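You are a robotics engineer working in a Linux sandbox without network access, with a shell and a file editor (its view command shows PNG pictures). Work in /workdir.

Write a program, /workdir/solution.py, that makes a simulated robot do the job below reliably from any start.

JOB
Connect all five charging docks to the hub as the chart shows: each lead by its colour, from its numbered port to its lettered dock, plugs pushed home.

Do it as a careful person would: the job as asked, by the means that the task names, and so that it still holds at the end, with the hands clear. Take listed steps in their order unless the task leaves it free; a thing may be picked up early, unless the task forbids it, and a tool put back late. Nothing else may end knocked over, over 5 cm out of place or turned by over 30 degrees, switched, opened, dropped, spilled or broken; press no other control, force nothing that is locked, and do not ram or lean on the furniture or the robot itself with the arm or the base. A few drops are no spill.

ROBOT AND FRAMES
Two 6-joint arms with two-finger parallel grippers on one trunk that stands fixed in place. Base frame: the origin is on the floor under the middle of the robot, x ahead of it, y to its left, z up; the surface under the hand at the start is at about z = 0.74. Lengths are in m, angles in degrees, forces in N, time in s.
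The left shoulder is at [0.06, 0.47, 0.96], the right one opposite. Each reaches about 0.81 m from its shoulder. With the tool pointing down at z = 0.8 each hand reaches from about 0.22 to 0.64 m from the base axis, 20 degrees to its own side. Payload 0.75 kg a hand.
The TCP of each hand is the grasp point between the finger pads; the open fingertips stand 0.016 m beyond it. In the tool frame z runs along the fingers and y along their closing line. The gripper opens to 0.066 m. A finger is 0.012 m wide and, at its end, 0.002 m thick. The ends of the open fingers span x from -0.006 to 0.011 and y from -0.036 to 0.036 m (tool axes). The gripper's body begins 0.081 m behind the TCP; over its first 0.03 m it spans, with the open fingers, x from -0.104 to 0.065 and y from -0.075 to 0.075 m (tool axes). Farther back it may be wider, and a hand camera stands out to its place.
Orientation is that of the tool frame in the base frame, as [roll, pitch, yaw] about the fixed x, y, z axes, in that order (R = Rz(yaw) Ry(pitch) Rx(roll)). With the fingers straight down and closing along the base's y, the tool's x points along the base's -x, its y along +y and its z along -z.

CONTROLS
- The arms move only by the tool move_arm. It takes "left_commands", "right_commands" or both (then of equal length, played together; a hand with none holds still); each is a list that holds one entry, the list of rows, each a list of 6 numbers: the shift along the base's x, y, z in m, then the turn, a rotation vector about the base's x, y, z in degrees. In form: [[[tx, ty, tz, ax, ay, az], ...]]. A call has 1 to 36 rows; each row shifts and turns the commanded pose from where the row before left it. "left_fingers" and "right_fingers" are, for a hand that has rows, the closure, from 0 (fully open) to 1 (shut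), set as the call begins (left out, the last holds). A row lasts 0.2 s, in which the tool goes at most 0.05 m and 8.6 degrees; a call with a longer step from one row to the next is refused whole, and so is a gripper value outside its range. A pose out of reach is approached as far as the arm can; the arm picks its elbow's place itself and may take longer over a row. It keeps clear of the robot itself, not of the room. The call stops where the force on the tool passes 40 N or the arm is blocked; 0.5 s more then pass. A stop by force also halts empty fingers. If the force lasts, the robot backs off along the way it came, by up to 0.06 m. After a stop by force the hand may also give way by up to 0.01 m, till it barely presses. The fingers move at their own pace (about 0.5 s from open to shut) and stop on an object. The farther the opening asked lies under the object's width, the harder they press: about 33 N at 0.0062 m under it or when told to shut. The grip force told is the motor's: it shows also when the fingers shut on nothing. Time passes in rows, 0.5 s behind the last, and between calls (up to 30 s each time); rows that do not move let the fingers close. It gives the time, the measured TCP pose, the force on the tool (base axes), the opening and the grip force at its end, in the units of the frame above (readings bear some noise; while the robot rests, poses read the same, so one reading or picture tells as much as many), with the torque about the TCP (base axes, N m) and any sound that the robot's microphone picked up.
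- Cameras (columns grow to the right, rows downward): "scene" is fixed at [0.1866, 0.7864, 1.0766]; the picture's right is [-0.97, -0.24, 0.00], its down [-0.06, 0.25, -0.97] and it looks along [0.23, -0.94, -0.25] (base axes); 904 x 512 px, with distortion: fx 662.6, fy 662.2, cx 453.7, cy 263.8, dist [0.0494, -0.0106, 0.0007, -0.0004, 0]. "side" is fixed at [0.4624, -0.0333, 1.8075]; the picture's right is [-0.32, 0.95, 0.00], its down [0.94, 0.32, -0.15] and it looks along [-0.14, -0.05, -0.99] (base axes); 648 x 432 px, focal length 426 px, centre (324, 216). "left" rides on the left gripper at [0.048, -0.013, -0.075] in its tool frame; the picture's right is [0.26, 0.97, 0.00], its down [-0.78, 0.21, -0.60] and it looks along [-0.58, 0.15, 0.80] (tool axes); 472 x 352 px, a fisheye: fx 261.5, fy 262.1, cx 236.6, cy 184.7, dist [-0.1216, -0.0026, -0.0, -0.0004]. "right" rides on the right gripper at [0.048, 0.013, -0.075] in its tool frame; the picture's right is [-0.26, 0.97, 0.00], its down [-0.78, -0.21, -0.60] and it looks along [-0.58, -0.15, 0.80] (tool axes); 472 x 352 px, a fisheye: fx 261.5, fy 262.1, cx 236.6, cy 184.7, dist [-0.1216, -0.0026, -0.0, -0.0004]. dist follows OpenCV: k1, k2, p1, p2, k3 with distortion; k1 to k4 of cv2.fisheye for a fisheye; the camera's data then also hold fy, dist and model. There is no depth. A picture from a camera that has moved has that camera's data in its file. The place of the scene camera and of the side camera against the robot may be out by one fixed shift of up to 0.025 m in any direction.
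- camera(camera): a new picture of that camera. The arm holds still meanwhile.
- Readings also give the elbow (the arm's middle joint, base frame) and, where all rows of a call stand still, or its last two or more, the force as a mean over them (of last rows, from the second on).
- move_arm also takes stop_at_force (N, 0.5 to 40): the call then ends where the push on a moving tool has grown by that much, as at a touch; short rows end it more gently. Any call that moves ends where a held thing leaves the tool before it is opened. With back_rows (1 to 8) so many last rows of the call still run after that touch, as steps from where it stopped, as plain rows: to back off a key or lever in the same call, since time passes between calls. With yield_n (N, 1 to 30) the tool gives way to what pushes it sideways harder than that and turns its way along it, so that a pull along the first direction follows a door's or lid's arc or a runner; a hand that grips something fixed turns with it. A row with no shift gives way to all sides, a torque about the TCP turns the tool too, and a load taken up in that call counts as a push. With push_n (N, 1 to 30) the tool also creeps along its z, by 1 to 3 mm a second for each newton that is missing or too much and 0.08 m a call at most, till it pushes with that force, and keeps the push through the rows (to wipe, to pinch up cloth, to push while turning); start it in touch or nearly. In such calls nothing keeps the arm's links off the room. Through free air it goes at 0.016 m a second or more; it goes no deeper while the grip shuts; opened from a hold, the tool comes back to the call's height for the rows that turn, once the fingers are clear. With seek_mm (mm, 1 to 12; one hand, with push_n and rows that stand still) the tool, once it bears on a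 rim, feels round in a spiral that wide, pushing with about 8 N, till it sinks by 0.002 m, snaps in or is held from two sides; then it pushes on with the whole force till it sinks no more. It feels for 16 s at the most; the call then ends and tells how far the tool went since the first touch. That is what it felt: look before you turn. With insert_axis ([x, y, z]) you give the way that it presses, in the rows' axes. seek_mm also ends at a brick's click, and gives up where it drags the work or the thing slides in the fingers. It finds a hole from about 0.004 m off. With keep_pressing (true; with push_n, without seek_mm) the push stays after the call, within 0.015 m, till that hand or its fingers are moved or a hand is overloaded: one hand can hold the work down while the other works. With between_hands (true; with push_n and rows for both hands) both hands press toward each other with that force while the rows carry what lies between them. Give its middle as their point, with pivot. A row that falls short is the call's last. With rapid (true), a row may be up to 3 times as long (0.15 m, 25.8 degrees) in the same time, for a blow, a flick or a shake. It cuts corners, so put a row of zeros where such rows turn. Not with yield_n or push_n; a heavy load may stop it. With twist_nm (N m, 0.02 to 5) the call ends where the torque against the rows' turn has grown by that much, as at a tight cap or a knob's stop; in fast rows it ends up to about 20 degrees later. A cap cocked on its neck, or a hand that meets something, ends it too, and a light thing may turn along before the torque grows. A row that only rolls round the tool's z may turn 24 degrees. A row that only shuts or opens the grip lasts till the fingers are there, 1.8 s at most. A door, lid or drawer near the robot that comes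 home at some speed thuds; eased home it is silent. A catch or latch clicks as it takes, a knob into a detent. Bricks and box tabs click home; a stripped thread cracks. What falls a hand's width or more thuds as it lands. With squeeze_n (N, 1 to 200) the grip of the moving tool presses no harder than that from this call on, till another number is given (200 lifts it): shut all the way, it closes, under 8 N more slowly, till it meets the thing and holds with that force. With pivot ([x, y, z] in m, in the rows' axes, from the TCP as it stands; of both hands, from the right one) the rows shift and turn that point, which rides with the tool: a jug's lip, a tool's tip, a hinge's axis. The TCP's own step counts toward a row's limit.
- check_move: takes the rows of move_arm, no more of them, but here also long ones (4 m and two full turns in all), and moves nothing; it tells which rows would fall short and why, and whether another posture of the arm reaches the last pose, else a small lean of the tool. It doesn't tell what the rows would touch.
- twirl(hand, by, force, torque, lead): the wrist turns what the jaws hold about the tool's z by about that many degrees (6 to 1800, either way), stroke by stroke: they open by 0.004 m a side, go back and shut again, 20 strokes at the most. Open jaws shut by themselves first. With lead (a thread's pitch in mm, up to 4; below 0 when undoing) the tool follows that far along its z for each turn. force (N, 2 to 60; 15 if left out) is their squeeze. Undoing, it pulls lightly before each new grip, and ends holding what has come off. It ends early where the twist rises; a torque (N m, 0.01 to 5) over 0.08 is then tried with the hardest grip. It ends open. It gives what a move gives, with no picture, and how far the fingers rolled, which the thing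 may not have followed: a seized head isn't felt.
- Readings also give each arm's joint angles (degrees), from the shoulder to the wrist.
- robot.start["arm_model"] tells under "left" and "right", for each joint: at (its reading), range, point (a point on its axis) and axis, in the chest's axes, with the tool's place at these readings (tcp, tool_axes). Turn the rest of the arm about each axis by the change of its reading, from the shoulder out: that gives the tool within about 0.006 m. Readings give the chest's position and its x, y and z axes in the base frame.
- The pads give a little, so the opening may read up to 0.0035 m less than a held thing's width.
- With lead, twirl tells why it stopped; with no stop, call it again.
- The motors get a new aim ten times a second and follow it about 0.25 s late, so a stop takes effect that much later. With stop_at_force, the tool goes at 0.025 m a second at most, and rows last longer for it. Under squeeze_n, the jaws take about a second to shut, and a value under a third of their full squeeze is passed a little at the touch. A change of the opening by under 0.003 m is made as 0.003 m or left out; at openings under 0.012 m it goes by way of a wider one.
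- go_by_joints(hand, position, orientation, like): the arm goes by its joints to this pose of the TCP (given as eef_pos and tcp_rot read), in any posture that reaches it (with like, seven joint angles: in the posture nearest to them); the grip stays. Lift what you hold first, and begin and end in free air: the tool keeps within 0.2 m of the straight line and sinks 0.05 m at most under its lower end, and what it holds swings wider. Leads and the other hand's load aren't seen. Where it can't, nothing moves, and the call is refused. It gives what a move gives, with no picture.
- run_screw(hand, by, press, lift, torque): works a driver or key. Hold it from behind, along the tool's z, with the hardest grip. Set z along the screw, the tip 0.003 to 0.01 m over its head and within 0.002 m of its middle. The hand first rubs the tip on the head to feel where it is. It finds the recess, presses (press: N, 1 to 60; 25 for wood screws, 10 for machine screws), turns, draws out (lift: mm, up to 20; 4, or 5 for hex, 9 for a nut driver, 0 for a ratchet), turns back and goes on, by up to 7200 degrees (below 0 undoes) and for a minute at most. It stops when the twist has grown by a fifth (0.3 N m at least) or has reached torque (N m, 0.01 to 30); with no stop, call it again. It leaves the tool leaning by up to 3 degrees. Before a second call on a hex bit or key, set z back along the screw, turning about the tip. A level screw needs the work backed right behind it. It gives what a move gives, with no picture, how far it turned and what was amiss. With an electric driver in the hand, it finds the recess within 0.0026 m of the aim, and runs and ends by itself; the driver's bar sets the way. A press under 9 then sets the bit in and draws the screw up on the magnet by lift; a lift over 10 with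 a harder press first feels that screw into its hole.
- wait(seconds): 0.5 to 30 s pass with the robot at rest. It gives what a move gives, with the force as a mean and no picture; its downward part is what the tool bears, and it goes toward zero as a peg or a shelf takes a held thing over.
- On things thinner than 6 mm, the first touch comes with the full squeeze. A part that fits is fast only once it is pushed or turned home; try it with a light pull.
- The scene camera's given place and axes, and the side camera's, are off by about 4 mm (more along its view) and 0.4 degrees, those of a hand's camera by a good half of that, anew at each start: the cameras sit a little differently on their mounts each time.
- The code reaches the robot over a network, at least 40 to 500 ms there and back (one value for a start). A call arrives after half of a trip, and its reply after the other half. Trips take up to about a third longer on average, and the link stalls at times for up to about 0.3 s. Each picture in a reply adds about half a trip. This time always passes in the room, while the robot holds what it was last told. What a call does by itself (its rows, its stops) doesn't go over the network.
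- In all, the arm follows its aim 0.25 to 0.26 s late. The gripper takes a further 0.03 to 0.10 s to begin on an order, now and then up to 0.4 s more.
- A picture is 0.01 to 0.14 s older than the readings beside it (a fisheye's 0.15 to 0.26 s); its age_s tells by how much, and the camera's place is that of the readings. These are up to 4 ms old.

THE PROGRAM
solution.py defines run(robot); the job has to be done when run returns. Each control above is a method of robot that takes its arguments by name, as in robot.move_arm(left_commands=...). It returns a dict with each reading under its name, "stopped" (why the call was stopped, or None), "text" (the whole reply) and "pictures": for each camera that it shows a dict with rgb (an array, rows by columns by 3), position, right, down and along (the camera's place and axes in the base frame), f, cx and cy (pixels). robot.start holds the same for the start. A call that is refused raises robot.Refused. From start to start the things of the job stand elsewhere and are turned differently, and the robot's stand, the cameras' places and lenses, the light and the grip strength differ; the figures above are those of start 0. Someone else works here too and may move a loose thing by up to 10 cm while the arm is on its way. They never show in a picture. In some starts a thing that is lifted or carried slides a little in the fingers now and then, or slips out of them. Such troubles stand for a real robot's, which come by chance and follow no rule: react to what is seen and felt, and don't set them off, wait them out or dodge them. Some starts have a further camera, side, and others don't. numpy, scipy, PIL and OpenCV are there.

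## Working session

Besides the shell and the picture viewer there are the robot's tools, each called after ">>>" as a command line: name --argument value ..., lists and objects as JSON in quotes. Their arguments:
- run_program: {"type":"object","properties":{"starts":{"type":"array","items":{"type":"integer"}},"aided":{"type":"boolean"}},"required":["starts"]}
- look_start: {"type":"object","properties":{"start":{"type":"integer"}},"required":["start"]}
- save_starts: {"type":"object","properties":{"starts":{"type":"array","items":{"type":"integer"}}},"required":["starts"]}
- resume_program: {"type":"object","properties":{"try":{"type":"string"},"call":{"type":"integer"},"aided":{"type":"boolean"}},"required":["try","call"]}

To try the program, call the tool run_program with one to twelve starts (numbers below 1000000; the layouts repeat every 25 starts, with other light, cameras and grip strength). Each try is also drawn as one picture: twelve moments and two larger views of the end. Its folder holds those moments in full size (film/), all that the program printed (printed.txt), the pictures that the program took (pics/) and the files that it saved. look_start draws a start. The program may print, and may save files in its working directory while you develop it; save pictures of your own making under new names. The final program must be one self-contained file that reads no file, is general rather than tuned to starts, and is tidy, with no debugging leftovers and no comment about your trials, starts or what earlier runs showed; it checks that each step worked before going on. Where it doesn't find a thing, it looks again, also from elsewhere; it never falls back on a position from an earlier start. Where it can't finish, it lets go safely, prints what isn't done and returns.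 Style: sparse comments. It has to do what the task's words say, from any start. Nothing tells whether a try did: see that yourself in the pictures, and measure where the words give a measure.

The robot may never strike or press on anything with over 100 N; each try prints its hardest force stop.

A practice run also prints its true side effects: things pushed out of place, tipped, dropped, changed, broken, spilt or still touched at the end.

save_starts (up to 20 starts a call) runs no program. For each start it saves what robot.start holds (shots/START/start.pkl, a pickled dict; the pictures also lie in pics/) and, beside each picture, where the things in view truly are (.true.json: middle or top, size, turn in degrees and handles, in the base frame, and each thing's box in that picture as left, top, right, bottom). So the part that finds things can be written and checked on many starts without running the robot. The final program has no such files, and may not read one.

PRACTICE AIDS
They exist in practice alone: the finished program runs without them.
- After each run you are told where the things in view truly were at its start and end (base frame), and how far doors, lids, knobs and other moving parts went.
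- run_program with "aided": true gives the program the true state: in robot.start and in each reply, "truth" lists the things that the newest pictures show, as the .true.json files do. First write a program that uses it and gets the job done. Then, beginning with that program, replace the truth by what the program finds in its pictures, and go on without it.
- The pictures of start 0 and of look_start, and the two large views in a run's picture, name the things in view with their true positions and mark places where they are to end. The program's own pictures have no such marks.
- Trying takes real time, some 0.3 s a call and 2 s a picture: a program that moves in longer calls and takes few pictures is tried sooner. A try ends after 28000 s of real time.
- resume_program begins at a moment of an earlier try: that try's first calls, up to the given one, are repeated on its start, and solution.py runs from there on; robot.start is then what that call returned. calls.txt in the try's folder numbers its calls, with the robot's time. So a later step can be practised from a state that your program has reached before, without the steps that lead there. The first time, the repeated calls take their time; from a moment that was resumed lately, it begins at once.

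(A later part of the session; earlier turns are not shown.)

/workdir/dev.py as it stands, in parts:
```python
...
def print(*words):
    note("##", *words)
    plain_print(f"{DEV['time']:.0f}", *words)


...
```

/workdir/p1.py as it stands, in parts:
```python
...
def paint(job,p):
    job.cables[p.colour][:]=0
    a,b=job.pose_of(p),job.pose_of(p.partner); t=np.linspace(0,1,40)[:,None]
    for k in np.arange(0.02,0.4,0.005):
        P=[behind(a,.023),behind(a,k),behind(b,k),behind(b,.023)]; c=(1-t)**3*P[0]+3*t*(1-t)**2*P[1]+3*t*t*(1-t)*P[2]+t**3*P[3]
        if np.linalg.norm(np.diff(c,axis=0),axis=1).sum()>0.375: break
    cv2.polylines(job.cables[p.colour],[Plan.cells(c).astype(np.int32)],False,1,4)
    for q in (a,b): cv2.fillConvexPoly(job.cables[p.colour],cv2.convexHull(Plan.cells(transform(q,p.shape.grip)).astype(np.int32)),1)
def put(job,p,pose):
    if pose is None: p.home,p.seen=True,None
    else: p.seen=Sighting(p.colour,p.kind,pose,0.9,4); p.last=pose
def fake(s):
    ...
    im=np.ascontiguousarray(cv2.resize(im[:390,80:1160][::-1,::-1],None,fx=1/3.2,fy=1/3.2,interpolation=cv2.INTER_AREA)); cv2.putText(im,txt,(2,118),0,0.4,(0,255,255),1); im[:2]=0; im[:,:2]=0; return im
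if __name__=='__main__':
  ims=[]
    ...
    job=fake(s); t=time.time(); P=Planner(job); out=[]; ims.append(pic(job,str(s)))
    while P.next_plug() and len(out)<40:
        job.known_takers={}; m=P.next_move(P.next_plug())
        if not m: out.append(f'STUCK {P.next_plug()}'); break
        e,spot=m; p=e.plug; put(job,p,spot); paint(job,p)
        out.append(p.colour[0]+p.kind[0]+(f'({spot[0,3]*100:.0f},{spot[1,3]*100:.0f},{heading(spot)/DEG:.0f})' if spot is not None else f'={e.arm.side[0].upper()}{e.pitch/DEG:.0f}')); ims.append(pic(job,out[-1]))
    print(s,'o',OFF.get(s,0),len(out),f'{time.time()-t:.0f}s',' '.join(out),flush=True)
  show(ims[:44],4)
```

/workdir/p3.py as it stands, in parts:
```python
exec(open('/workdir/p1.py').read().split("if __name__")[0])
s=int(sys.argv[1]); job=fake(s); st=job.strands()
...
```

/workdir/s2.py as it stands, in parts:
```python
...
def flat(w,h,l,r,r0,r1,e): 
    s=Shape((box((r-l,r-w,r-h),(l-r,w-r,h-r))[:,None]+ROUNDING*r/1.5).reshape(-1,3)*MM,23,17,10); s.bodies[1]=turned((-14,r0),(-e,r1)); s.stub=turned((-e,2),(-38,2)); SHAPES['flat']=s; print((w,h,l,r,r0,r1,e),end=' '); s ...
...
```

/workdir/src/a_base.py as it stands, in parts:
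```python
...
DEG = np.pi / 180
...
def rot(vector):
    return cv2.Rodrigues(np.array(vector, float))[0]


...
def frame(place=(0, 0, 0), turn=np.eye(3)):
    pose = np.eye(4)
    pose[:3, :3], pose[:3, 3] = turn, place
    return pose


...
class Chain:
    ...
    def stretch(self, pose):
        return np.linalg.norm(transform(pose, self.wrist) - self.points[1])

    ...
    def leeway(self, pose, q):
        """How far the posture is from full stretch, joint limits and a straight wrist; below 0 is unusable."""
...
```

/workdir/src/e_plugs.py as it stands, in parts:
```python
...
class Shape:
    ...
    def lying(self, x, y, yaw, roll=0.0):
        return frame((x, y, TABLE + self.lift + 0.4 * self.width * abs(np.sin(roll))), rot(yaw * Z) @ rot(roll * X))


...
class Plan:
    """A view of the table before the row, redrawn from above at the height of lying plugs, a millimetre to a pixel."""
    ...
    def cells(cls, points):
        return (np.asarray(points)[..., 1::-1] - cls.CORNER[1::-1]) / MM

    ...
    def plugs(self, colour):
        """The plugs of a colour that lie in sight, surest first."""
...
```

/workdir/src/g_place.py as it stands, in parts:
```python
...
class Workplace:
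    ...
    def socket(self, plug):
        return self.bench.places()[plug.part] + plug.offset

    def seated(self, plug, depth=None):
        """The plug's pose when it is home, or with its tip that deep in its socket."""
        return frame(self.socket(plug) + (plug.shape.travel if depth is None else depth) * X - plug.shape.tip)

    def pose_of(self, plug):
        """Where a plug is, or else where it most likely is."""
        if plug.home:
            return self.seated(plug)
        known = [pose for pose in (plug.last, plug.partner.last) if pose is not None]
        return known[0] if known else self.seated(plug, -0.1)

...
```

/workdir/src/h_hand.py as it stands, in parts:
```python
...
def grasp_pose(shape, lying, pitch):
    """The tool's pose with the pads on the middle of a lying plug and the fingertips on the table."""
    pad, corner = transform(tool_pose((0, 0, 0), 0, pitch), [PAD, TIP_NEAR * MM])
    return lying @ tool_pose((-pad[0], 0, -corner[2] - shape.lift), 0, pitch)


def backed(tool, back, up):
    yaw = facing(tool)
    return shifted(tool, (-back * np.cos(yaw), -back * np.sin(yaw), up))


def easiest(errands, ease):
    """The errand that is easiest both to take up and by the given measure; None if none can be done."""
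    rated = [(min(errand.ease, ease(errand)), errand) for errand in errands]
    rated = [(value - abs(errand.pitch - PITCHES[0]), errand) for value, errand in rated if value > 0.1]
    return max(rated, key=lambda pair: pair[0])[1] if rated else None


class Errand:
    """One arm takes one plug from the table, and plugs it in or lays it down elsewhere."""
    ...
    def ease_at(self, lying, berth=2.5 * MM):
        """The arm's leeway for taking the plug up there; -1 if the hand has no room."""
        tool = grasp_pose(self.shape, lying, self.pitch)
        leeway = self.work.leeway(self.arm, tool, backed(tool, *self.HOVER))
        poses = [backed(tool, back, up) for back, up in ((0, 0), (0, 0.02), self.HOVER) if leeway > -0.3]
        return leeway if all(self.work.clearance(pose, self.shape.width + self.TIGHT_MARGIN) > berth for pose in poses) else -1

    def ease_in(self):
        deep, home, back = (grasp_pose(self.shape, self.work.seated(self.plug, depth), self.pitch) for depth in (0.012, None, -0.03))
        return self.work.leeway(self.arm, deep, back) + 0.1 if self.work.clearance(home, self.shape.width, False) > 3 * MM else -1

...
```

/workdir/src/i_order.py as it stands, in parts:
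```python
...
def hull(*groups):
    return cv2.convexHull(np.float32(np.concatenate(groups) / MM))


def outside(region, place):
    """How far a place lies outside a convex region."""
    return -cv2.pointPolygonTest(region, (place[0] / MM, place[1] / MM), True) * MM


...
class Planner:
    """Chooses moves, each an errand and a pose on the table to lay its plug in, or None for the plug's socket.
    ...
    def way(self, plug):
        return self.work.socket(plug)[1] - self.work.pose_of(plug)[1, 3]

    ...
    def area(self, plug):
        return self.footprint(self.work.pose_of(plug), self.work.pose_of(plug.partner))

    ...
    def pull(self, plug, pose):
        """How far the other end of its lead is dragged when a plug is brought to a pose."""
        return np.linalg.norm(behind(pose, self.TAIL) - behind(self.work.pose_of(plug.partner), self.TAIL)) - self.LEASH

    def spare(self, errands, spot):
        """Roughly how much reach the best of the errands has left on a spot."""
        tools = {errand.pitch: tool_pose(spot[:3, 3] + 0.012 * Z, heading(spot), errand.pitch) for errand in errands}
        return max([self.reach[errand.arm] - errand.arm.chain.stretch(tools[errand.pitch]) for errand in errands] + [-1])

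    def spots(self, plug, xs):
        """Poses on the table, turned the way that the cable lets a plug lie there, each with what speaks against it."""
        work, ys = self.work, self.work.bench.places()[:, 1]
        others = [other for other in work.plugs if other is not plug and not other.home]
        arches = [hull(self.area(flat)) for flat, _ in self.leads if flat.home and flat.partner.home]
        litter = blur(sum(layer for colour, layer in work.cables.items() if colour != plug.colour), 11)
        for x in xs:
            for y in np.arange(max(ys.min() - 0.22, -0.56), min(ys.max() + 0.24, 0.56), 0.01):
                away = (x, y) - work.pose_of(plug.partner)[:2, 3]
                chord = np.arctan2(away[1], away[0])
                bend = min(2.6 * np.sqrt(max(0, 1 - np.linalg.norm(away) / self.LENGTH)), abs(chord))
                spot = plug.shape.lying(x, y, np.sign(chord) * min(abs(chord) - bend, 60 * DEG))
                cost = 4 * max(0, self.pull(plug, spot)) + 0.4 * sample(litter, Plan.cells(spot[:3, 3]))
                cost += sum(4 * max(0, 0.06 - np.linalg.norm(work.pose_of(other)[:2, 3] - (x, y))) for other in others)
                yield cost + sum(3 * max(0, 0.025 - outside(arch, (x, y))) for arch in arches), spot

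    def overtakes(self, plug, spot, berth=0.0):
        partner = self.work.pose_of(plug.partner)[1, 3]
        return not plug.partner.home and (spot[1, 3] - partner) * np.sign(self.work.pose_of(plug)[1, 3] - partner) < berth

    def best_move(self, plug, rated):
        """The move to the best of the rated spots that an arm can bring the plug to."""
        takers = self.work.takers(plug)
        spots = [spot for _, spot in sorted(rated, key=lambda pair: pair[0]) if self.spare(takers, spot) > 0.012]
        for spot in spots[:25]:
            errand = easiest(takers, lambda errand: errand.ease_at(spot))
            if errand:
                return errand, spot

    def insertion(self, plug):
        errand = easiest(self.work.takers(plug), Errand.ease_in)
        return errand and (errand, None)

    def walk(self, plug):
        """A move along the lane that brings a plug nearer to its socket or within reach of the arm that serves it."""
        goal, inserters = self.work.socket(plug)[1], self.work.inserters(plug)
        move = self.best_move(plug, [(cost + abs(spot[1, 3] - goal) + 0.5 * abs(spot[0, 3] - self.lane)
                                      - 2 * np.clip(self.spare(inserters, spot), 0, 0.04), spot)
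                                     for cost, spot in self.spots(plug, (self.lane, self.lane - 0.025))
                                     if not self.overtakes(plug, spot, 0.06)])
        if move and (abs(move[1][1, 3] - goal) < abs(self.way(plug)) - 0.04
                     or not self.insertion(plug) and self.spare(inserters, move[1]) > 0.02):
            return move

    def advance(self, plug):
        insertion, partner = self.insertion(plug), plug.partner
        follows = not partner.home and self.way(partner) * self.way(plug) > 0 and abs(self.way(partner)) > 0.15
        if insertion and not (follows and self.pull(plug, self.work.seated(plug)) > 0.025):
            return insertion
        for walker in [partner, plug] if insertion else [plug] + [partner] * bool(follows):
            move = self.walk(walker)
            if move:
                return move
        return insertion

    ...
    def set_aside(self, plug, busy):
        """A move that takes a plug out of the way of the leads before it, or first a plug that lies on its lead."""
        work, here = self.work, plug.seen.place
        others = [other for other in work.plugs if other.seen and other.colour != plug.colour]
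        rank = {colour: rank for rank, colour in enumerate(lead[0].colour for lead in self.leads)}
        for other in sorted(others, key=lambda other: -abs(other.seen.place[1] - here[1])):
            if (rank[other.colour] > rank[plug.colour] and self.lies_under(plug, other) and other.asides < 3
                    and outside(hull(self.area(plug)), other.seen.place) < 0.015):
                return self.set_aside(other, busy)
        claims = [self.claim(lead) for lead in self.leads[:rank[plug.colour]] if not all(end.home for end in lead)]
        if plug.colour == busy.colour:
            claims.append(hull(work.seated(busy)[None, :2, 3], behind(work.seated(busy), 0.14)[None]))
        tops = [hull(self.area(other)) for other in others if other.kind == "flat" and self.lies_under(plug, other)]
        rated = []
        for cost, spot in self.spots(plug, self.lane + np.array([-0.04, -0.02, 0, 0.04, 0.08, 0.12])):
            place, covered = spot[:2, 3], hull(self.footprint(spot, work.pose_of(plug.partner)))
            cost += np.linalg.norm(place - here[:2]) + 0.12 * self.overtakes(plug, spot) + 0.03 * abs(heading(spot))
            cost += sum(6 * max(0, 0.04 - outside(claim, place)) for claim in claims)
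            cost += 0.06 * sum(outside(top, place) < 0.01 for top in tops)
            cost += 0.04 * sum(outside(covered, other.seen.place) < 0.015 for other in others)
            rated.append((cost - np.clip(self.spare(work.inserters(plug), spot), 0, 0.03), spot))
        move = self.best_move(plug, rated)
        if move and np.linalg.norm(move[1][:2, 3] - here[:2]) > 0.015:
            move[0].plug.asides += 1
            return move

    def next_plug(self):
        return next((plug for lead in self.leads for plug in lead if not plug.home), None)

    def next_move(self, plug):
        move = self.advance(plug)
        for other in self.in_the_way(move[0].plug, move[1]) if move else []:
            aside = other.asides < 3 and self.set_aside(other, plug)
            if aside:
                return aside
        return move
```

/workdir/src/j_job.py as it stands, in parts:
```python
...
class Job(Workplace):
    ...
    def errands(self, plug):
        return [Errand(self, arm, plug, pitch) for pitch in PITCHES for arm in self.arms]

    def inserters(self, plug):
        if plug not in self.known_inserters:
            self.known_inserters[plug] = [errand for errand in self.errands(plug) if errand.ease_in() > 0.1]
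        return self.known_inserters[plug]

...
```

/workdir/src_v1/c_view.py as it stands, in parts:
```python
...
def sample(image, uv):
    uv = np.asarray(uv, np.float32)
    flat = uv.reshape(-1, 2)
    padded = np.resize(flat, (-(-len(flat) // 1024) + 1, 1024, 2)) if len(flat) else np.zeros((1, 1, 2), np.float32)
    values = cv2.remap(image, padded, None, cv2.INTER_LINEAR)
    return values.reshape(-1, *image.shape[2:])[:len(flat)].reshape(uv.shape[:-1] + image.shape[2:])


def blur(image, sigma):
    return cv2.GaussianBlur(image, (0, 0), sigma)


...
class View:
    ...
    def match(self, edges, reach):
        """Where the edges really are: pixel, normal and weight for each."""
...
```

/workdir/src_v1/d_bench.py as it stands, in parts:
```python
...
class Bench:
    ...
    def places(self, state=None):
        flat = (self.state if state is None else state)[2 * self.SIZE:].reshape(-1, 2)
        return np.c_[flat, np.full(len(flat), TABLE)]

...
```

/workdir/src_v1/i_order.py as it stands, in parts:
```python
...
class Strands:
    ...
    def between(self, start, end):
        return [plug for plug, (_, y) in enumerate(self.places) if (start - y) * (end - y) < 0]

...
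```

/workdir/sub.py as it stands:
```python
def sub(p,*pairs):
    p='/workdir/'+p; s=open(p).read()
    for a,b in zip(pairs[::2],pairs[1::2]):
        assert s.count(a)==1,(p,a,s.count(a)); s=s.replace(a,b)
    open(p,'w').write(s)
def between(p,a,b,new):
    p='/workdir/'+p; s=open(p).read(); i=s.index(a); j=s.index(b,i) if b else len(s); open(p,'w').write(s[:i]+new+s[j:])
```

View /workdir/v/b.png

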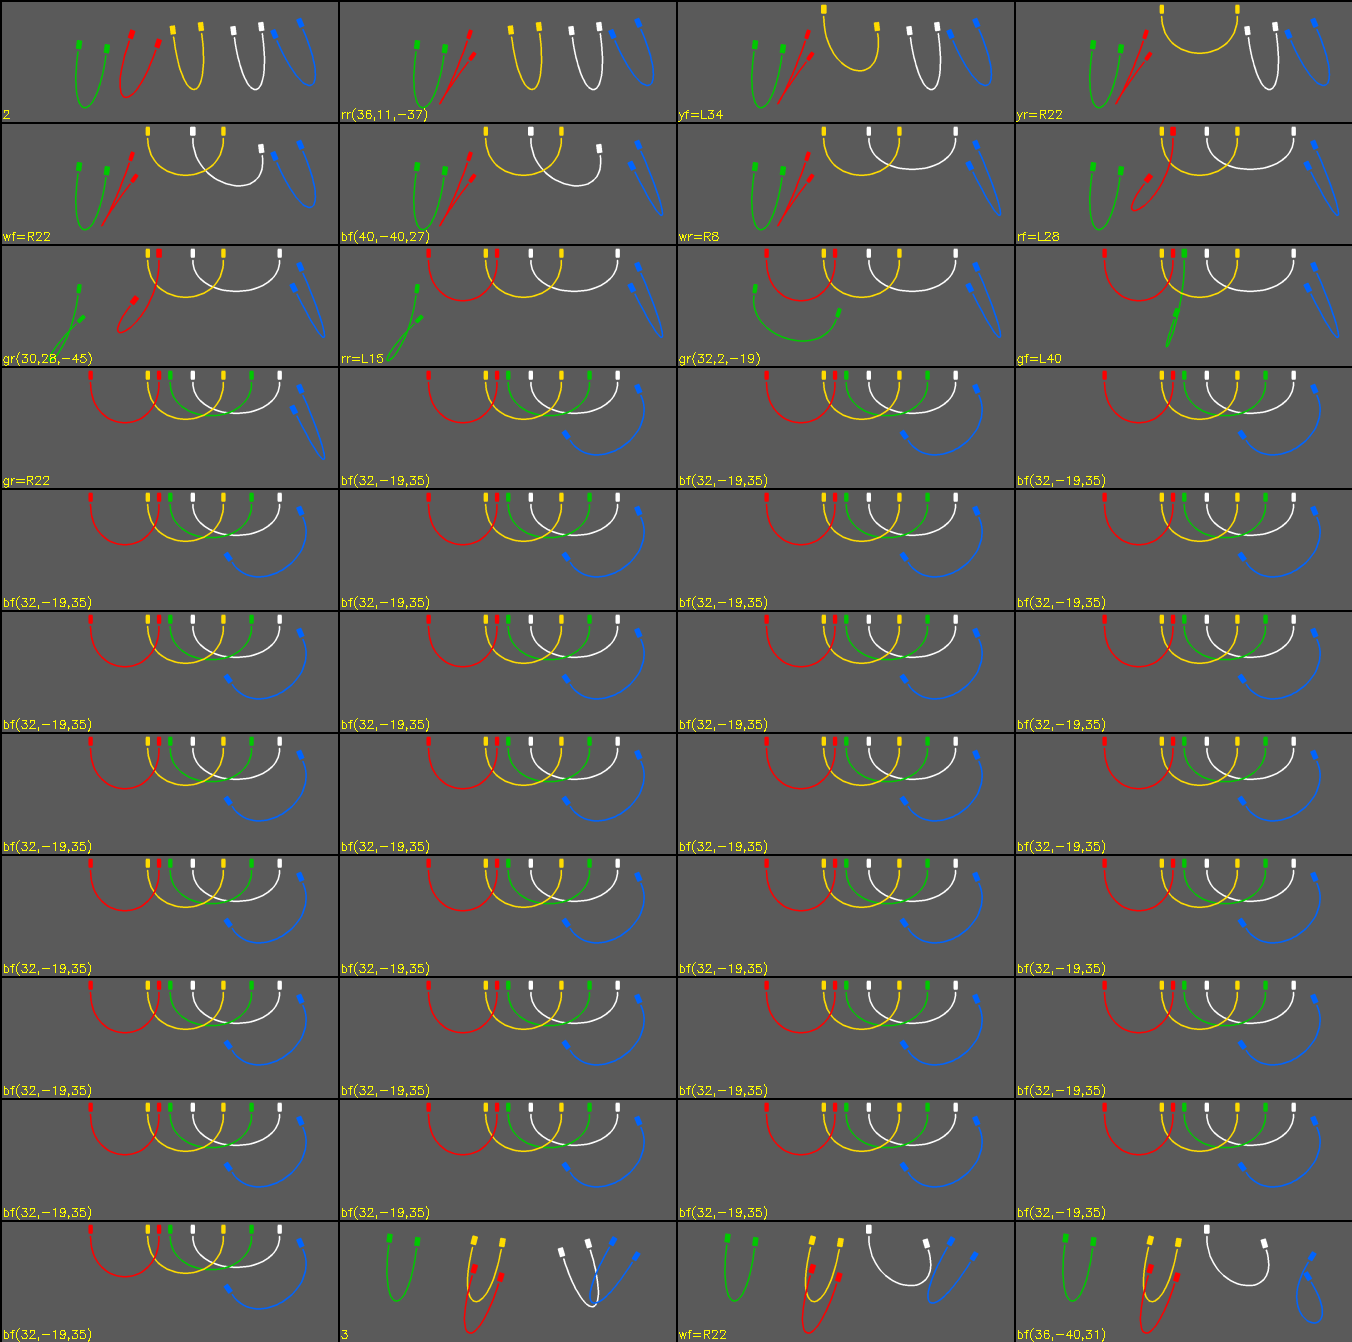

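```bash
cd /workdir; cat > p4.py <<'E'
exec(open('/workdir/p1.py').read().split("if __name__")[0])
job=fake(2); P=Planner(job)
for _ in range(13):
    job.known_takers={}; e,spot=P.next_move(P.next_plug()); put(job,e.plug,spot); paint(job,e.plug)
job.known_takers={}
p=P.next_plug(); print(p)
for e in job.errands(p): print(e.arm.side, round(e.pitch/DEG), round(e.ease_at(p.seen.pose),2), round(e.ease_in(),2))
for p in job.plugs: print(p, [(e.arm.side[0],round(e.pitch/DEG),round(e.ease_in(),1)) for e in job.inserters(p)])
E
python3 p4.py
```

```text
the blue lead's flat plug
left 22 -1 -0.9
right 22 -0.28 0.42
left 28 -1 -0.9
right 28 -1.0 0.6
left 34 -1 -0.78
right 34 -1.0 0.71
left 15 -1 -0.9
right 15 0.31 0.03
left 40 -1 -0.47
right 40 -1.0 0.76
left 8 -1 -0.9
right 8 0.98 -0.56
left 0 -1 -1
right 0 1 -1
left 46 -1 -0.21
right 46 -0.44 0.77
the red lead's flat plug [('l', 22, np.float64(0.3)), ('l', 28, np.float64(0.5)), ('l', 34, np.float64(0.6)), ('l', 40, np.float64(0.7)), ('l', 46, np.float64(0.7))]
the red lead's round plug [('l', 22, np.float64(1.1)), ('l', 28, np.float64(0.8)), ('l', 34, np.float64(0.7)), ('l', 15, 1.1), ('l', 40, np.float64(0.7)), ('l', 8, 1.1), ('l', 46, np.float64(1.0))]
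the yellow lead's flat plug [('l', 22, np.float64(0.8)), ('l', 28, np.float64(0.9)), ('l', 34, np.float64(1.0)), ('l', 15, np.float64(0.5)), ('l', 40, np.float64(1.0)), ('l', 46, np.float64(1.0))]
the yellow lead's round plug [('r', 22, 1.1), ('r', 28, 1.1), ('r', 34, 1.1), ('r', 15, 1.1), ('r', 40, 1.1), ('r', 8, 1.1), ('r', 46, 1.1)]
the green lead's flat plug [('r', 34, np.float64(0.2)), ('l', 40, np.float64(0.2)), ('r', 40, np.float64(0.3)), ('l', 46, np.float64(0.2)), ('r', 46, np.float64(0.4))]
the green lead's round plug [('r', 22, np.float64(1.0)), ('r', 28, np.float64(0.6)), ('r', 34, np.float64(0.6)), ('r', 15, 1.1), ('r', 40, np.float64(0.6)), ('r', 8, 1.1), ('r', 46, np.float64(1.0))]
the blue lead's flat plug [('r', 22, np.float64(0.4)), ('r', 28, np.float64(0.6)), ('r', 34, np.float64(0.7)), ('r', 40, np.float64(0.8)), ('r', 46, np.float64(0.8))]
the blue lead's round plug [('l', 22, 1.1), ('l', 28, 1.1), ('l', 34, 1.1), ('l', 15, 1.1), ('l', 40, 1.1), ('l', 8, 1.1), ('l', 46, 1.1)]
the white lead's flat plug [('r', 22, np.float64(0.9)), ('r', 28, np.float64(1.0)), ('r', 34, np.float64(1.1)), ('r', 15, np.float64(0.6)), ('r', 40, 1.1), ('r', 8, np.float64(0.3)), ('r', 46, np.float64(1.1))]
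the white lead's round plug [('r', 22, np.float64(0.5)), ('r', 15, np.float64(1.1)), ('r', 40, np.float64(0.3)), ('r', 8, 1.1), ('r', 46, np.float64(0.5))]
```

```bash
cd /workdir; cat > p5.py <<'E'
exec(open('/workdir/p1.py').read().split("if __name__")[0])
job=fake(2); arm=job.arms[1]; p=job.plugs[6]
print(np.degrees(arm.chain.limits).T)
rows=[]
for hd in (-45,-20,0,20,45):
    row=[]
    for pitch in (8,15,22,28,34,40,46):
        im=np.zeros((11,28,3),np.uint8)
        for i,x in enumerate(np.arange(0.46,0.25,-0.02)):
            for j,y in enumerate(np.arange(0.1,-0.45,-0.02)):
                tool=grasp_pose(p.shape,p.shape.lying(x,y,hd*DEG),pitch*DEG); v=job.leeway(arm,tool,backed(tool,*Errand.HOVER))
                im[i,j]=(0,int(100+155*min(1,v)),0) if v>0.1 else (0,0,200) if arm.chain.stretch(tool)<0.575 else (60,60,60)
        im=cv2.resize(im,None,fx=7,fy=9,interpolation=cv2.INTER_NEAREST); im[:,:2]=255; im[:2]=255
        im[int(7.5*9),:]=(255,0,0); im[:,int(5.5*7)]=(255,0,0); im[:,int(15.5*7)]=(255,0,0)
        cv2.putText(im,f'h{hd} p{pitch}',(60,14),0,0.45,(255,255,255),1); row.append(im)
    rows.append(np.hstack(row))
cv2.imwrite('v/b.png',np.vstack(rows))
E
python3 p5.py
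```

```text
[[-175. -104.    2. -175. -105. -175.]
 [ 175.   70.  178.  175.  126.  175.]]
```

View /workdir/v/b.png

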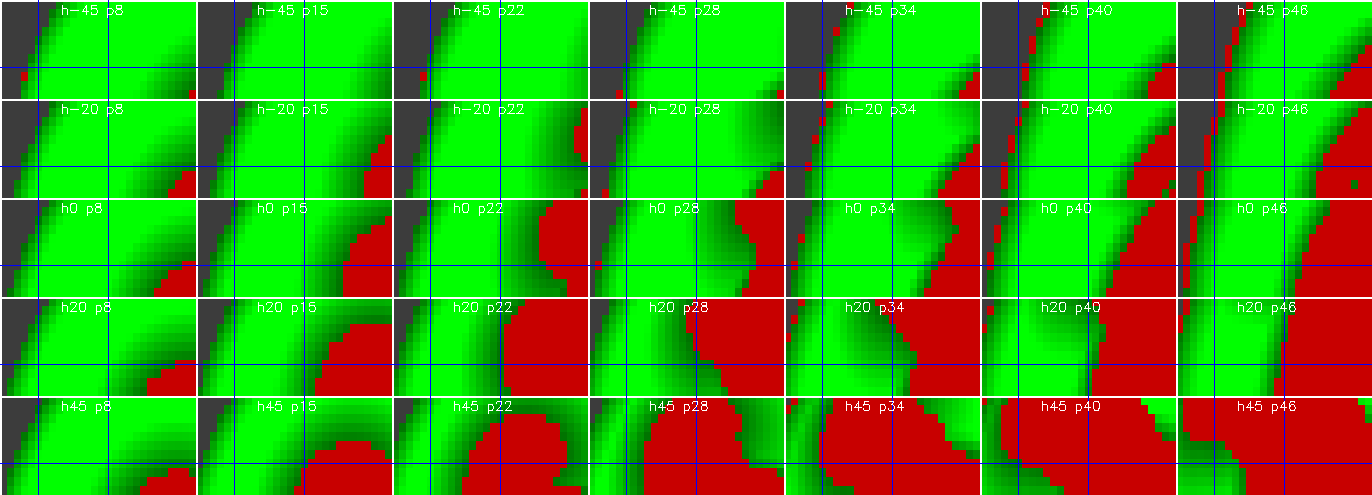

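```bash
cd /workdir; ls runs | tail -12; cat > l1.py <<'E'
import re,sys,glob
import numpy as np
for f in sorted(glob.glob(f'/workdir/runs/{sys.argv[1]}*/printed.txt')+glob.glob(f'/workdir/runs/{sys.argv[1]}*/notes.txt')):
    last={}; out=[]
    for l in open(f):
        m=re.match(r"the (\w+) lead's (\w+) plug (\w+) (\w+) (\d+) from \[(.*?)\] (-?\d+) via (.*)",l)
        if m:
            k=m[1][0]+m[2][0]; pos=np.array(m[6].split(),float)
            if k in last: out.append(f"{k} laid {last.pop(k)} -> {pos[0]:.0f},{pos[1]:.0f},{m[7]}")
            if m[8]!='None': last[k]=','.join(re.findall(r'-?\d+\.?\d*',m[8]))
    print(f); print('\n'.join(out[:14]))
E
python3 l1.py 014; grep -m3 via runs/014*2*/printed.txt
```

```text
011_start20
011_start3
011_start7
011_start9
012_start12
012_start3
013_start12
013_start3
014_start0
014_start10
014_start2
014_start3
/workdir/runs/014_start0/printed.txt
rf laid 305.,-12.,-30 -> 308,-13,-60
wf laid 305.,-172.,30 -> 307,-167,28
yf laid 410.,68.,45 -> 413,69,67
rf laid 305.,98.,45 -> 313,183,88
yf laid 410.,68.,45 -> 373,83,80
rf laid 305.,98.,-60 -> 301,117,-24
rf laid 305.,-22.,-45 -> 311,17,12
wr laid 410.,-272.,-30 -> 409,-272,-29
wr laid 410.,-292.,-45 -> 410,-291,-45
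br laid 410.,-382.,45 -> 407,-382,41
gf laid 305.,88.,30 -> 307,89,16
wr laid 370.,-262.,-60 -> 370,-261,-57
wr laid 410.,-262.,-45 -> 409,-262,-44
gr laid 305.,338.,45 -> 261,207,59
/workdir/runs/014_start10/printed.txt
wf laid 313.,-51.,30 -> 313,-52,31
br laid 418.,-301.,-60 -> 417,-304,-33
rf laid 418.,379.,15 -> 420,375,32
br laid 313.,-91.,-60 -> 314,-95,-49
br laid 313.,-101.,-60 -> 313,-102,-63
br laid 313.,-101.,-60 -> 313,-105,-68
br laid 313.,-101.,-60 -> 313,-102,-65
br laid 313.,-101.,-60 -> 313,-102,-65
br laid 313.,-101.,-60 -> 314,-102,-64
br laid 313.,-101.,-60 -> 313,-102,-65
br laid 313.,-101.,-60 -> 313,-103,-68
br laid 313.,-101.,-60 -> 313,-99,-65
br laid 313.,-101.,-60 -> 312,-102,-65
br laid 313.,-101.,-60 -> 313,-102,-65
/workdir/runs/014_start2/printed.txt
wf laid 421.,-215.,30 -> 422,-216,25
yf laid 421.,15.,15 -> 421,17,19
gr laid 316.,-5.,-45 -> 316,-7,-52
br laid 316.,-35.,0 -> 315,-35,68
bf laid 316.,-325.,60 -> 315,-325,59
rr laid 316.,55.,-60 -> 312,23,-67
br laid 316.,-35.,-15 -> 309,-30,44
br laid 316.,45.,60 -> 316,46,60
br laid 316.,45.,45 -> 315,45,51
br laid 316.,45.,45 -> 313,44,51
br laid 316.,45.,45 -> 314,44,52
br laid 316.,45.,45 -> 315,43,52
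br laid 316.,45.,45 -> 314,45,51
br laid 316.,45.,45 -> 314,44,51
/workdir/runs/014_start3/printed.txt
yr laid 425.,-19.,-15 -> 425,-18,-17
bf laid 320.,-299.,45 -> 320,-300,43
bf laid 320.,-199.,30 -> 318,-200,15
rr laid 385.,331.,30 -> 410,-27,28
bf laid 320.,-389.,0 -> 319,-388,-24
rr laid 385.,141.,60 -> 387,142,87
gr laid 320.,201.,-60 -> 317,201,-5
gf laid 320.,291.,15 -> 320,293,4
gr laid 320.,1.,-30 -> 322,0,-32
br laid 320.,-269.,0 -> 315,-273,45
br laid 320.,-49.,0 -> 320,-50,11
br laid 320.,111.,30 -> 318,110,51
br laid 320.,111.,30 -> 321,112,47
br laid 320.,171.,30 -> 321,169,55
the white lead's flat plug 5 right 22 from [ 449. -206.  745.] 9 via (array([ 421., -215.]), 30)
the red lead's round plug A left 22 from [406.  35. 746.] -19 via (array([316.,  55.]), -60)
the yellow lead's flat plug 1 right 22 from [449. -13. 745.] 12 via (array([421.,  15.]), 15)
```

```bash
cd /workdir; python3 - <<'E'
from sub import *
between('src/i_order.py','    def spots(self','    def overtakes','''    def readiness(self, plug, spot):
        """From 0 to 1, how surely the plug can go straight from a spot to its socket, even if it swings a little."""
        errands = [errand for errand in self.work.inserters(plug) if self.spare([errand], spot) > 0]
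        swung = [spot @ frame(turn=rot(swing * DEG * Z)) for swing in (-10, 10)]
        return np.mean([next((1 for errand in errands if errand.ease_at(pose) > 0.25), 0) for pose in swung])

    def spots(self, plug, xs):
        """Poses on the table, turned the way that the cable lets a plug lie there, each with what speaks against it."""
        work, ys = self.work, self.work.bench.places()[:, 1]
        others = [other for other in work.plugs if other is not plug and not other.home]
        arches = [hull(self.area(flat)) for flat, _ in self.leads if flat.home and flat.partner.home]
        litter = blur(sum(layer for colour, layer in work.cables.items() if colour != plug.colour), 11)
        for x in xs:
            for y in np.arange(max(ys.min() - 0.22, -0.56), min(ys.max() + 0.24, 0.56), 0.01):
                away = (x, y) - work.pose_of(plug.partner)[:2, 3]
                chord = np.arctan2(away[1], away[0])
                bend = min(2.6 * np.sqrt(max(0, 1 - np.linalg.norm(away) / self.LENGTH)), abs(chord))
                yaw = np.sign(chord) * min(abs(chord) - bend, 60 * DEG)
                spot = plug.shape.lying(x, y, yaw)
                cost = 4 * max(0, self.pull(plug, spot)) + 0.4 * sample(litter, Plan.cells(spot[:3, 3]))
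                cost += sum(4 * max(0, 0.06 - np.linalg.norm(work.pose_of(other)[:2, 3] - (x, y))) for other in others)
                cost += sum(3 * max(0, 0.025 - outside(arch, (x, y))) for arch in arches)
                yield cost, spot
                if abs(yaw) > 15 * DEG:
                    yield cost + 0.015, plug.shape.lying(x, y, yaw - np.sign(yaw) * 15 * DEG)

''')
between('src/i_order.py','    def best_move','    def insertion','''    def best_move(self, plug, rated, worth):
        """The move to the best of the rated spots that an arm can bring the plug to; readiness counts by worth."""
        takers, best, move = self.work.takers(plug), np.inf, None
        rated = [(cost, spot) for cost, spot in sorted(rated, key=lambda pair: pair[0]) if self.spare(takers, spot) > 0.012]
        for cost, spot in rated[:60]:
            if cost - worth < best:
                cost -= worth * self.readiness(plug, spot)
                errand = cost < best and easiest(takers, lambda errand: errand.ease_at(spot))
                if errand:
                    best, move = cost, (errand, spot)
        return move

''')
between('src/i_order.py','    def walk','    def advance','''    def walk(self, plug):
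        """A move along the lane that brings a plug nearer to its socket or within reach of the arm that serves it."""
        goal = self.work.socket(plug)[1]
        move = self.best_move(plug, [(cost + abs(spot[1, 3] - goal) + 0.5 * abs(spot[0, 3] - self.lane), spot)
                                     for cost, spot in self.spots(plug, (self.lane, self.lane - 0.025))
                                     if not self.overtakes(plug, spot, 0.06)], 0.1)
        if move and (abs(move[1][1, 3] - goal) < abs(self.way(plug)) - 0.04
                     or not self.insertion(plug) and self.readiness(plug, move[1]) == 1):
            return move

''')
sub('src/i_order.py','''            rated.append((cost - np.clip(self.spare(work.inserters(plug), spot), 0, 0.03), spot))
        move = self.best_move(plug, rated)''','''            rated.append((cost, spot))
        move = self.best_move(plug, rated, 0.04)''')
sub('p1.py','len(out)<40','len(out)<30','''job.known_takers={}; m=P''','''job.known_takers={}; m=P''',"put(job,p,spot); paint(job,p)\n","put(job,p,spot); paint(job,p)\n        if spot is not None: job.layers[p.colour]=max(job.layers.values())+1\n")
E
(python3 p1.py 0 1 2 3 4 5 6 7 8 9 10 11 12 > v/o1.txt &  python3 p1.py 13 14 15 16 17 18 19 20 21 22 23 24 > v/o2.txt; wait); cat v/o1.txt v/o2.txt
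```

```text
0 o -0.05 8 9s rr(40,6,0) yf=L34 wf(44,-27,0) yr=R22 wf=R15 bf(32,-42,34) wr=R15 STUCK the red lead's flat plug
1 o -0.05 8 5s rr(44,9,0) yf=L34 wf(44,-27,0) yr=R22 wf=R15 bf(44,-44,0) wr=R8 STUCK the red lead's flat plug
2 o 0 18 9s rr(36,11,-37) yf=L34 yr=R22 wf=R22 bf(40,-40,27) wr=R8 rf=L28 gr(30,28,-45) rr=L15 gr(32,2,-19) gf=L40 gr=R22 bf(32,-22,16) br(32,-28,0) bf(32,-4,0) bf=R34 br(32,16,47) br=L22
3 o 0 19 10s wf=R22 bf(36,-40,31) wr=R15 rf(40,17,0) rr(28,-7,-27) yf=L28 yr(32,-17,-51) yr=R22 rf=L34 rr=L22 bf(32,-10,25) br(32,-16,0) bf=R40 br(32,16,47) br=L22 gf(32,35,41) gr(32,3,-17) gf=L40 gr=R22
4 o 0 18 9s rr(32,14,-44) yf=L22 wf(36,-22,28) yr=R22 wf=R15 bf(44,-40,0) wr=R8 gr(30,3,-12) rf=L34 gf(40,29,0) rr=L8 gf=L40 gr=R22 bf(32,-10,20) br(32,-16,0) bf=R34 br(32,16,47) br=L22
5 o 0 21 10s rr(36,11,-9) yf=L22 bf(28,-30,42) wf(36,-22,27) yr=R22 wf=R15 br(32,-36,0) wr=R15 rf=L34 gr(44,29,-10) rr=L22 bf(32,-10,0) br(32,-16,0) bf=R34 br(32,16,47) br=L22 gr(32,12,-47) gf(32,18,0) gf=L40 gr(30,-11,-56) gr=R22
6 o 0 22 14s wf(28,3,17) yf(32,7,21) rr(44,11,0) yf=L28 wr(40,-22,0) yr=R22 wf=R28 bf(32,-39,38) wr=R15 rf=L34 gr(40,29,0) rr=L22 bf(32,-8,37) br(32,-14,0) bf=R22 br(32,16,47) br=L22 gr(32,11,-24) gf(32,17,0) gf=L40 gr(30,-18,-54) gr=R22
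7 o 0 20 12s rr(36,13,-27) yf=L28 wr(44,-22,0) wf(30,-16,38) yr=R28 wf=R15 bf(44,-39,0) wr=R15 rf=L34 gf(44,29,0) gr(36,29,46) rr=L15 gf=L40 gr(30,-18,-54) gr=R22 bf(32,-12,17) br(32,-18,0) bf=R34 br(32,16,47) br=L22
8 o 0 21 11s rf(40,11,0) rr(28,6,-34) yf=L28 wf(36,-22,7) yr=R22 wf=R40 bf(40,-39,40) wr=R8 rf=L34 gr(44,29,-6) rr=L15 bf(32,-14,25) br(32,-20,0) bf=R40 br(32,16,47) br=L22 gr(32,10,-40) gf(32,16,0) gf=L40 gr(30,-18,-54) gr=R22
9 o -0.1 21 10s rf(40,0,0) rr(30,-2,-39) yf=R34 wf(36,-32,33) yr=R22 wf=R8 bf(32,-46,46) wr=R8 rf=R22 gf(40,22,0) gr(44,19,0) rr=L22 gr(32,-6,-23) gf(32,0,0) gf=R22 gr=R15 bf(32,-26,26) br(32,-32,0) bf=R8 br(32,6,47) br=L28
10 o 0.05 18 8s rr(32,17,-43) yf=L22 wf(32,-14,15) yr=R22 wf=R34 bf(44,-34,5) wr=R15 rf=L22 gr(44,35,0) rr=L8 gr(30,4,-34) gf=L28 gr=R8 bf(32,-13,28) br(32,-19,0) bf=R40 br(32,17,45) br=L22
11 o 0 19 9s rr(40,11,-18) yf=L28 bf(28,-28,26) wf(40,-21,44) yr=R22 wf=R15 br(32,-35,0) wr=R15 rf=L28 gr(36,29,-36) rr=L22 bf(32,-9,0) br(32,-15,0) bf=R34 br(32,16,47) br=L22 gr(32,-3,-40) gf=L40 gr=R15
12 o 0.1 19 10s wf=L34 bf(36,-29,0) wr=R22 rr(30,20,-22) yf=L22 yr(32,-7,-51) yr=R28 rf=L15 gr(40,40,-1) rr=L8 gr(32,20,-32) gf=L15 gr(32,-9,-46) gr=R22 bf(32,-3,16) br(32,-9,0) bf=L22 br(32,17,48) br=L22
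13 o 0 19 10s wf(36,-23,28) yf(32,6,28) rr(36,11,-33) yf=L28 yr=R22 wf=R15 bf(40,-40,0) wr=R8 rf=L22 gr(28,4,-32) rr=L15 gf=L40 gr=R8 bf(32,-20,11) br(32,-26,0) bf(32,-4,0) bf=R34 br(32,16,47) br=L22
14 o 0 18 10s rr(44,11,0) yf=L28 wf(40,-22,0) yr=R22 wf=R22 bf(32,-36,10) wr=R15 rf=L34 gr(44,29,0) rr=L22 gr(32,-2,-34) gf=L40 gr=R22 bf(32,-6,29) br(32,-12,0) bf=R28 br(32,16,47) br=L22
15 o 0 18 8s rr(40,10,0) yf=L22 wf(44,-22,0) yr=R22 wf=R22 bf(44,-40,0) wr=R15 rf=L34 gf(44,29,0) gr(28,2,-46) rr=L22 gf=L40 gr=R8 bf(32,-12,20) br(32,-18,0) bf=R34 br(32,16,47) br=L22
16 o -0.05 9 5s yf(32,2,21) rr(40,6,-33) yf=L34 wf(36,-27,0) yr=R22 wf=R34 bf(40,-45,0) wr=R8 STUCK the red lead's flat plug
17 o 0 18 10s wf=R28 bf(32,-36,0) wr=R15 rr(28,-7,-38) yf=L28 yr(32,-17,-51) yr=R22 rf=L28 gr(44,29,0) rr=L22 gr(32,4,-14) gf=L40 gr=R22 bf(32,-14,17) br(32,-20,0) bf=R34 br(32,16,47) br=L22
18 o 0.1 20 10s rf(36,21,21) rr(30,17,-11) yf=L22 yr=R34 br(40,-29,0) bf(28,-23,31) wf(32,3,31) wf=L34 wr=R22 rf=L22 gf(44,40,0) gr(36,40,46) rr=L8 gf=L8 gr(32,-15,-53) gr=R22 bf(32,-1,23) br(32,-7,0) bf=L22 br=L28
19 o 0 18 8s rr(44,11,0) yf=L22 bf(28,-30,42) wf(40,-22,17) yr=R22 wf=R15 br(32,-36,0) wr=R15 rf=L34 rr=L22 bf(32,-10,0) br(32,-16,0) bf=R34 br(32,16,47) br=L22 gf=L40 gr(30,-18,-54) gr=R22
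20 o 0.05 19 9s rr(44,17,0) yf=L22 yr=R22 bf(28,-26,32) wf=R34 br(40,-34,0) wr=R15 rf=L22 gr(36,35,-11) rr=L15 bf(32,-6,23) br(32,-12,0) bf=R40 br(32,17,45) br=L22 gr(32,13,-22) gf=L15 gr(30,-18,-59) gr=R22
21 o 0 19 8s yf(32,8,25) rr(40,12,-30) yf=L28 wf(40,-22,17) yr=R22 wf=R15 bf(32,-37,42) wr=R15 rf=L34 rr=L15 bf(32,-14,14) br(32,-20,0) bf=R34 br(32,16,47) br=L22 gf(32,34,38) gr(32,2,-17) gf=L40 gr=R22
22 o 0 17 7s rr(36,11,-2) yf=L28 wf(36,-22,15) yr=R22 wf=R15 wr=R8 rf=L22 gr(40,29,0) rr=L22 gr(32,-1,-22) gf=L40 gr=R22 bf(32,-18,11) br(32,-24,0) bf=R34 br(32,16,47) br=L22
23 o -0.05 9 5s yf(32,2,12) rr(40,6,-26) yf=L34 yr=R22 br(40,-45,0) bf(28,-24,23) wf=R15 wr=R8 STUCK the red lead's flat plug
24 o 0 19 10s rr(32,10,-33) yf=L34 wf(28,-16,33) yr=R22 bf(32,-6,26) wf=R15 br(30,-36,-14) wr=R8 rf=L28 gf(44,29,0) gr(36,29,46) rr=L15 br(32,-12,0) bf=R28 br(32,16,47) br=L22 gf=L40 gr(30,-18,-54) gr=R22
```

```bash
cd /workdir; python3 - <<'E'
from sub import *
sub('src/i_order.py','def walk(self, plug):','def walk(self, plug, berth=0.06):','if not self.overtakes(plug, spot, 0.06)], 0.1)','if not self.overtakes(plug, spot, berth)], 0.1)',
'''                return move
        return insertion
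''','''                return move
        if not insertion and not partner.home and self.pull(partner, self.work.seated(partner)) < 0.025:
            insertion = self.insertion(partner)
        return insertion or self.walk(plug, -1)
''')
E
python3 p1.py 1 16 > v/o1.txt; python3 p1.py 23 0; cat v/o1.txt
```

```text
23 o -0.05 21 11s yf(32,2,12) rr(40,6,-26) yf=L34 yr=R22 br(40,-45,0) bf(28,-24,23) wf=R15 wr=R8 rr=L22 rf(32,-2,-33) rf=R34 br(32,-30,0) bf=R8 br(32,11,47) br=L22 gr(32,9,-37) gf(32,15,0) gr(30,-8,0) gf(32,-2,0) gf=R28 gr=R15
0 o -0.05 20 17s rr(40,6,0) yf=L34 wf(44,-27,0) yr=R22 wf=R15 bf(32,-42,34) wr=R15 gr(44,24,0) rr=L22 rf(32,-2,-33) rf=R34 bf(32,-17,14) br(32,-23,0) bf=R40 br(32,11,47) br=L22 gr(32,1,-19) gf(32,7,0) gf=R22 gr=R22
1 o -0.05 21 13s rr(44,9,0) yf=L34 wf(44,-27,0) yr=R22 wf=R15 bf(44,-44,0) wr=R8 gf(44,24,0) gr(36,24,46) rr=L22 rf(32,-3,-50) rf=R28 gf(32,-6,-19) gf=R28 gr(30,-18,-55) gr=R15 bf(32,-19,36) br(32,-25,0) bf=R8 br(32,11,47) br=L22
16 o -0.05 23 13s yf(32,2,21) rr(40,6,-33) yf=L34 wf(36,-27,0) yr=R22 wf=R34 bf(40,-45,0) wr=R8 rr=L22 rf(32,-3,-50) rf=R28 bf(32,-25,26) br(32,-31,0) bf(32,-9,0) bf=R22 br(32,11,47) br=L22 gr(32,7,-48) gf(32,13,0) gr(30,-8,0) gf(32,-2,0) gf=R28 gr=R15
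```

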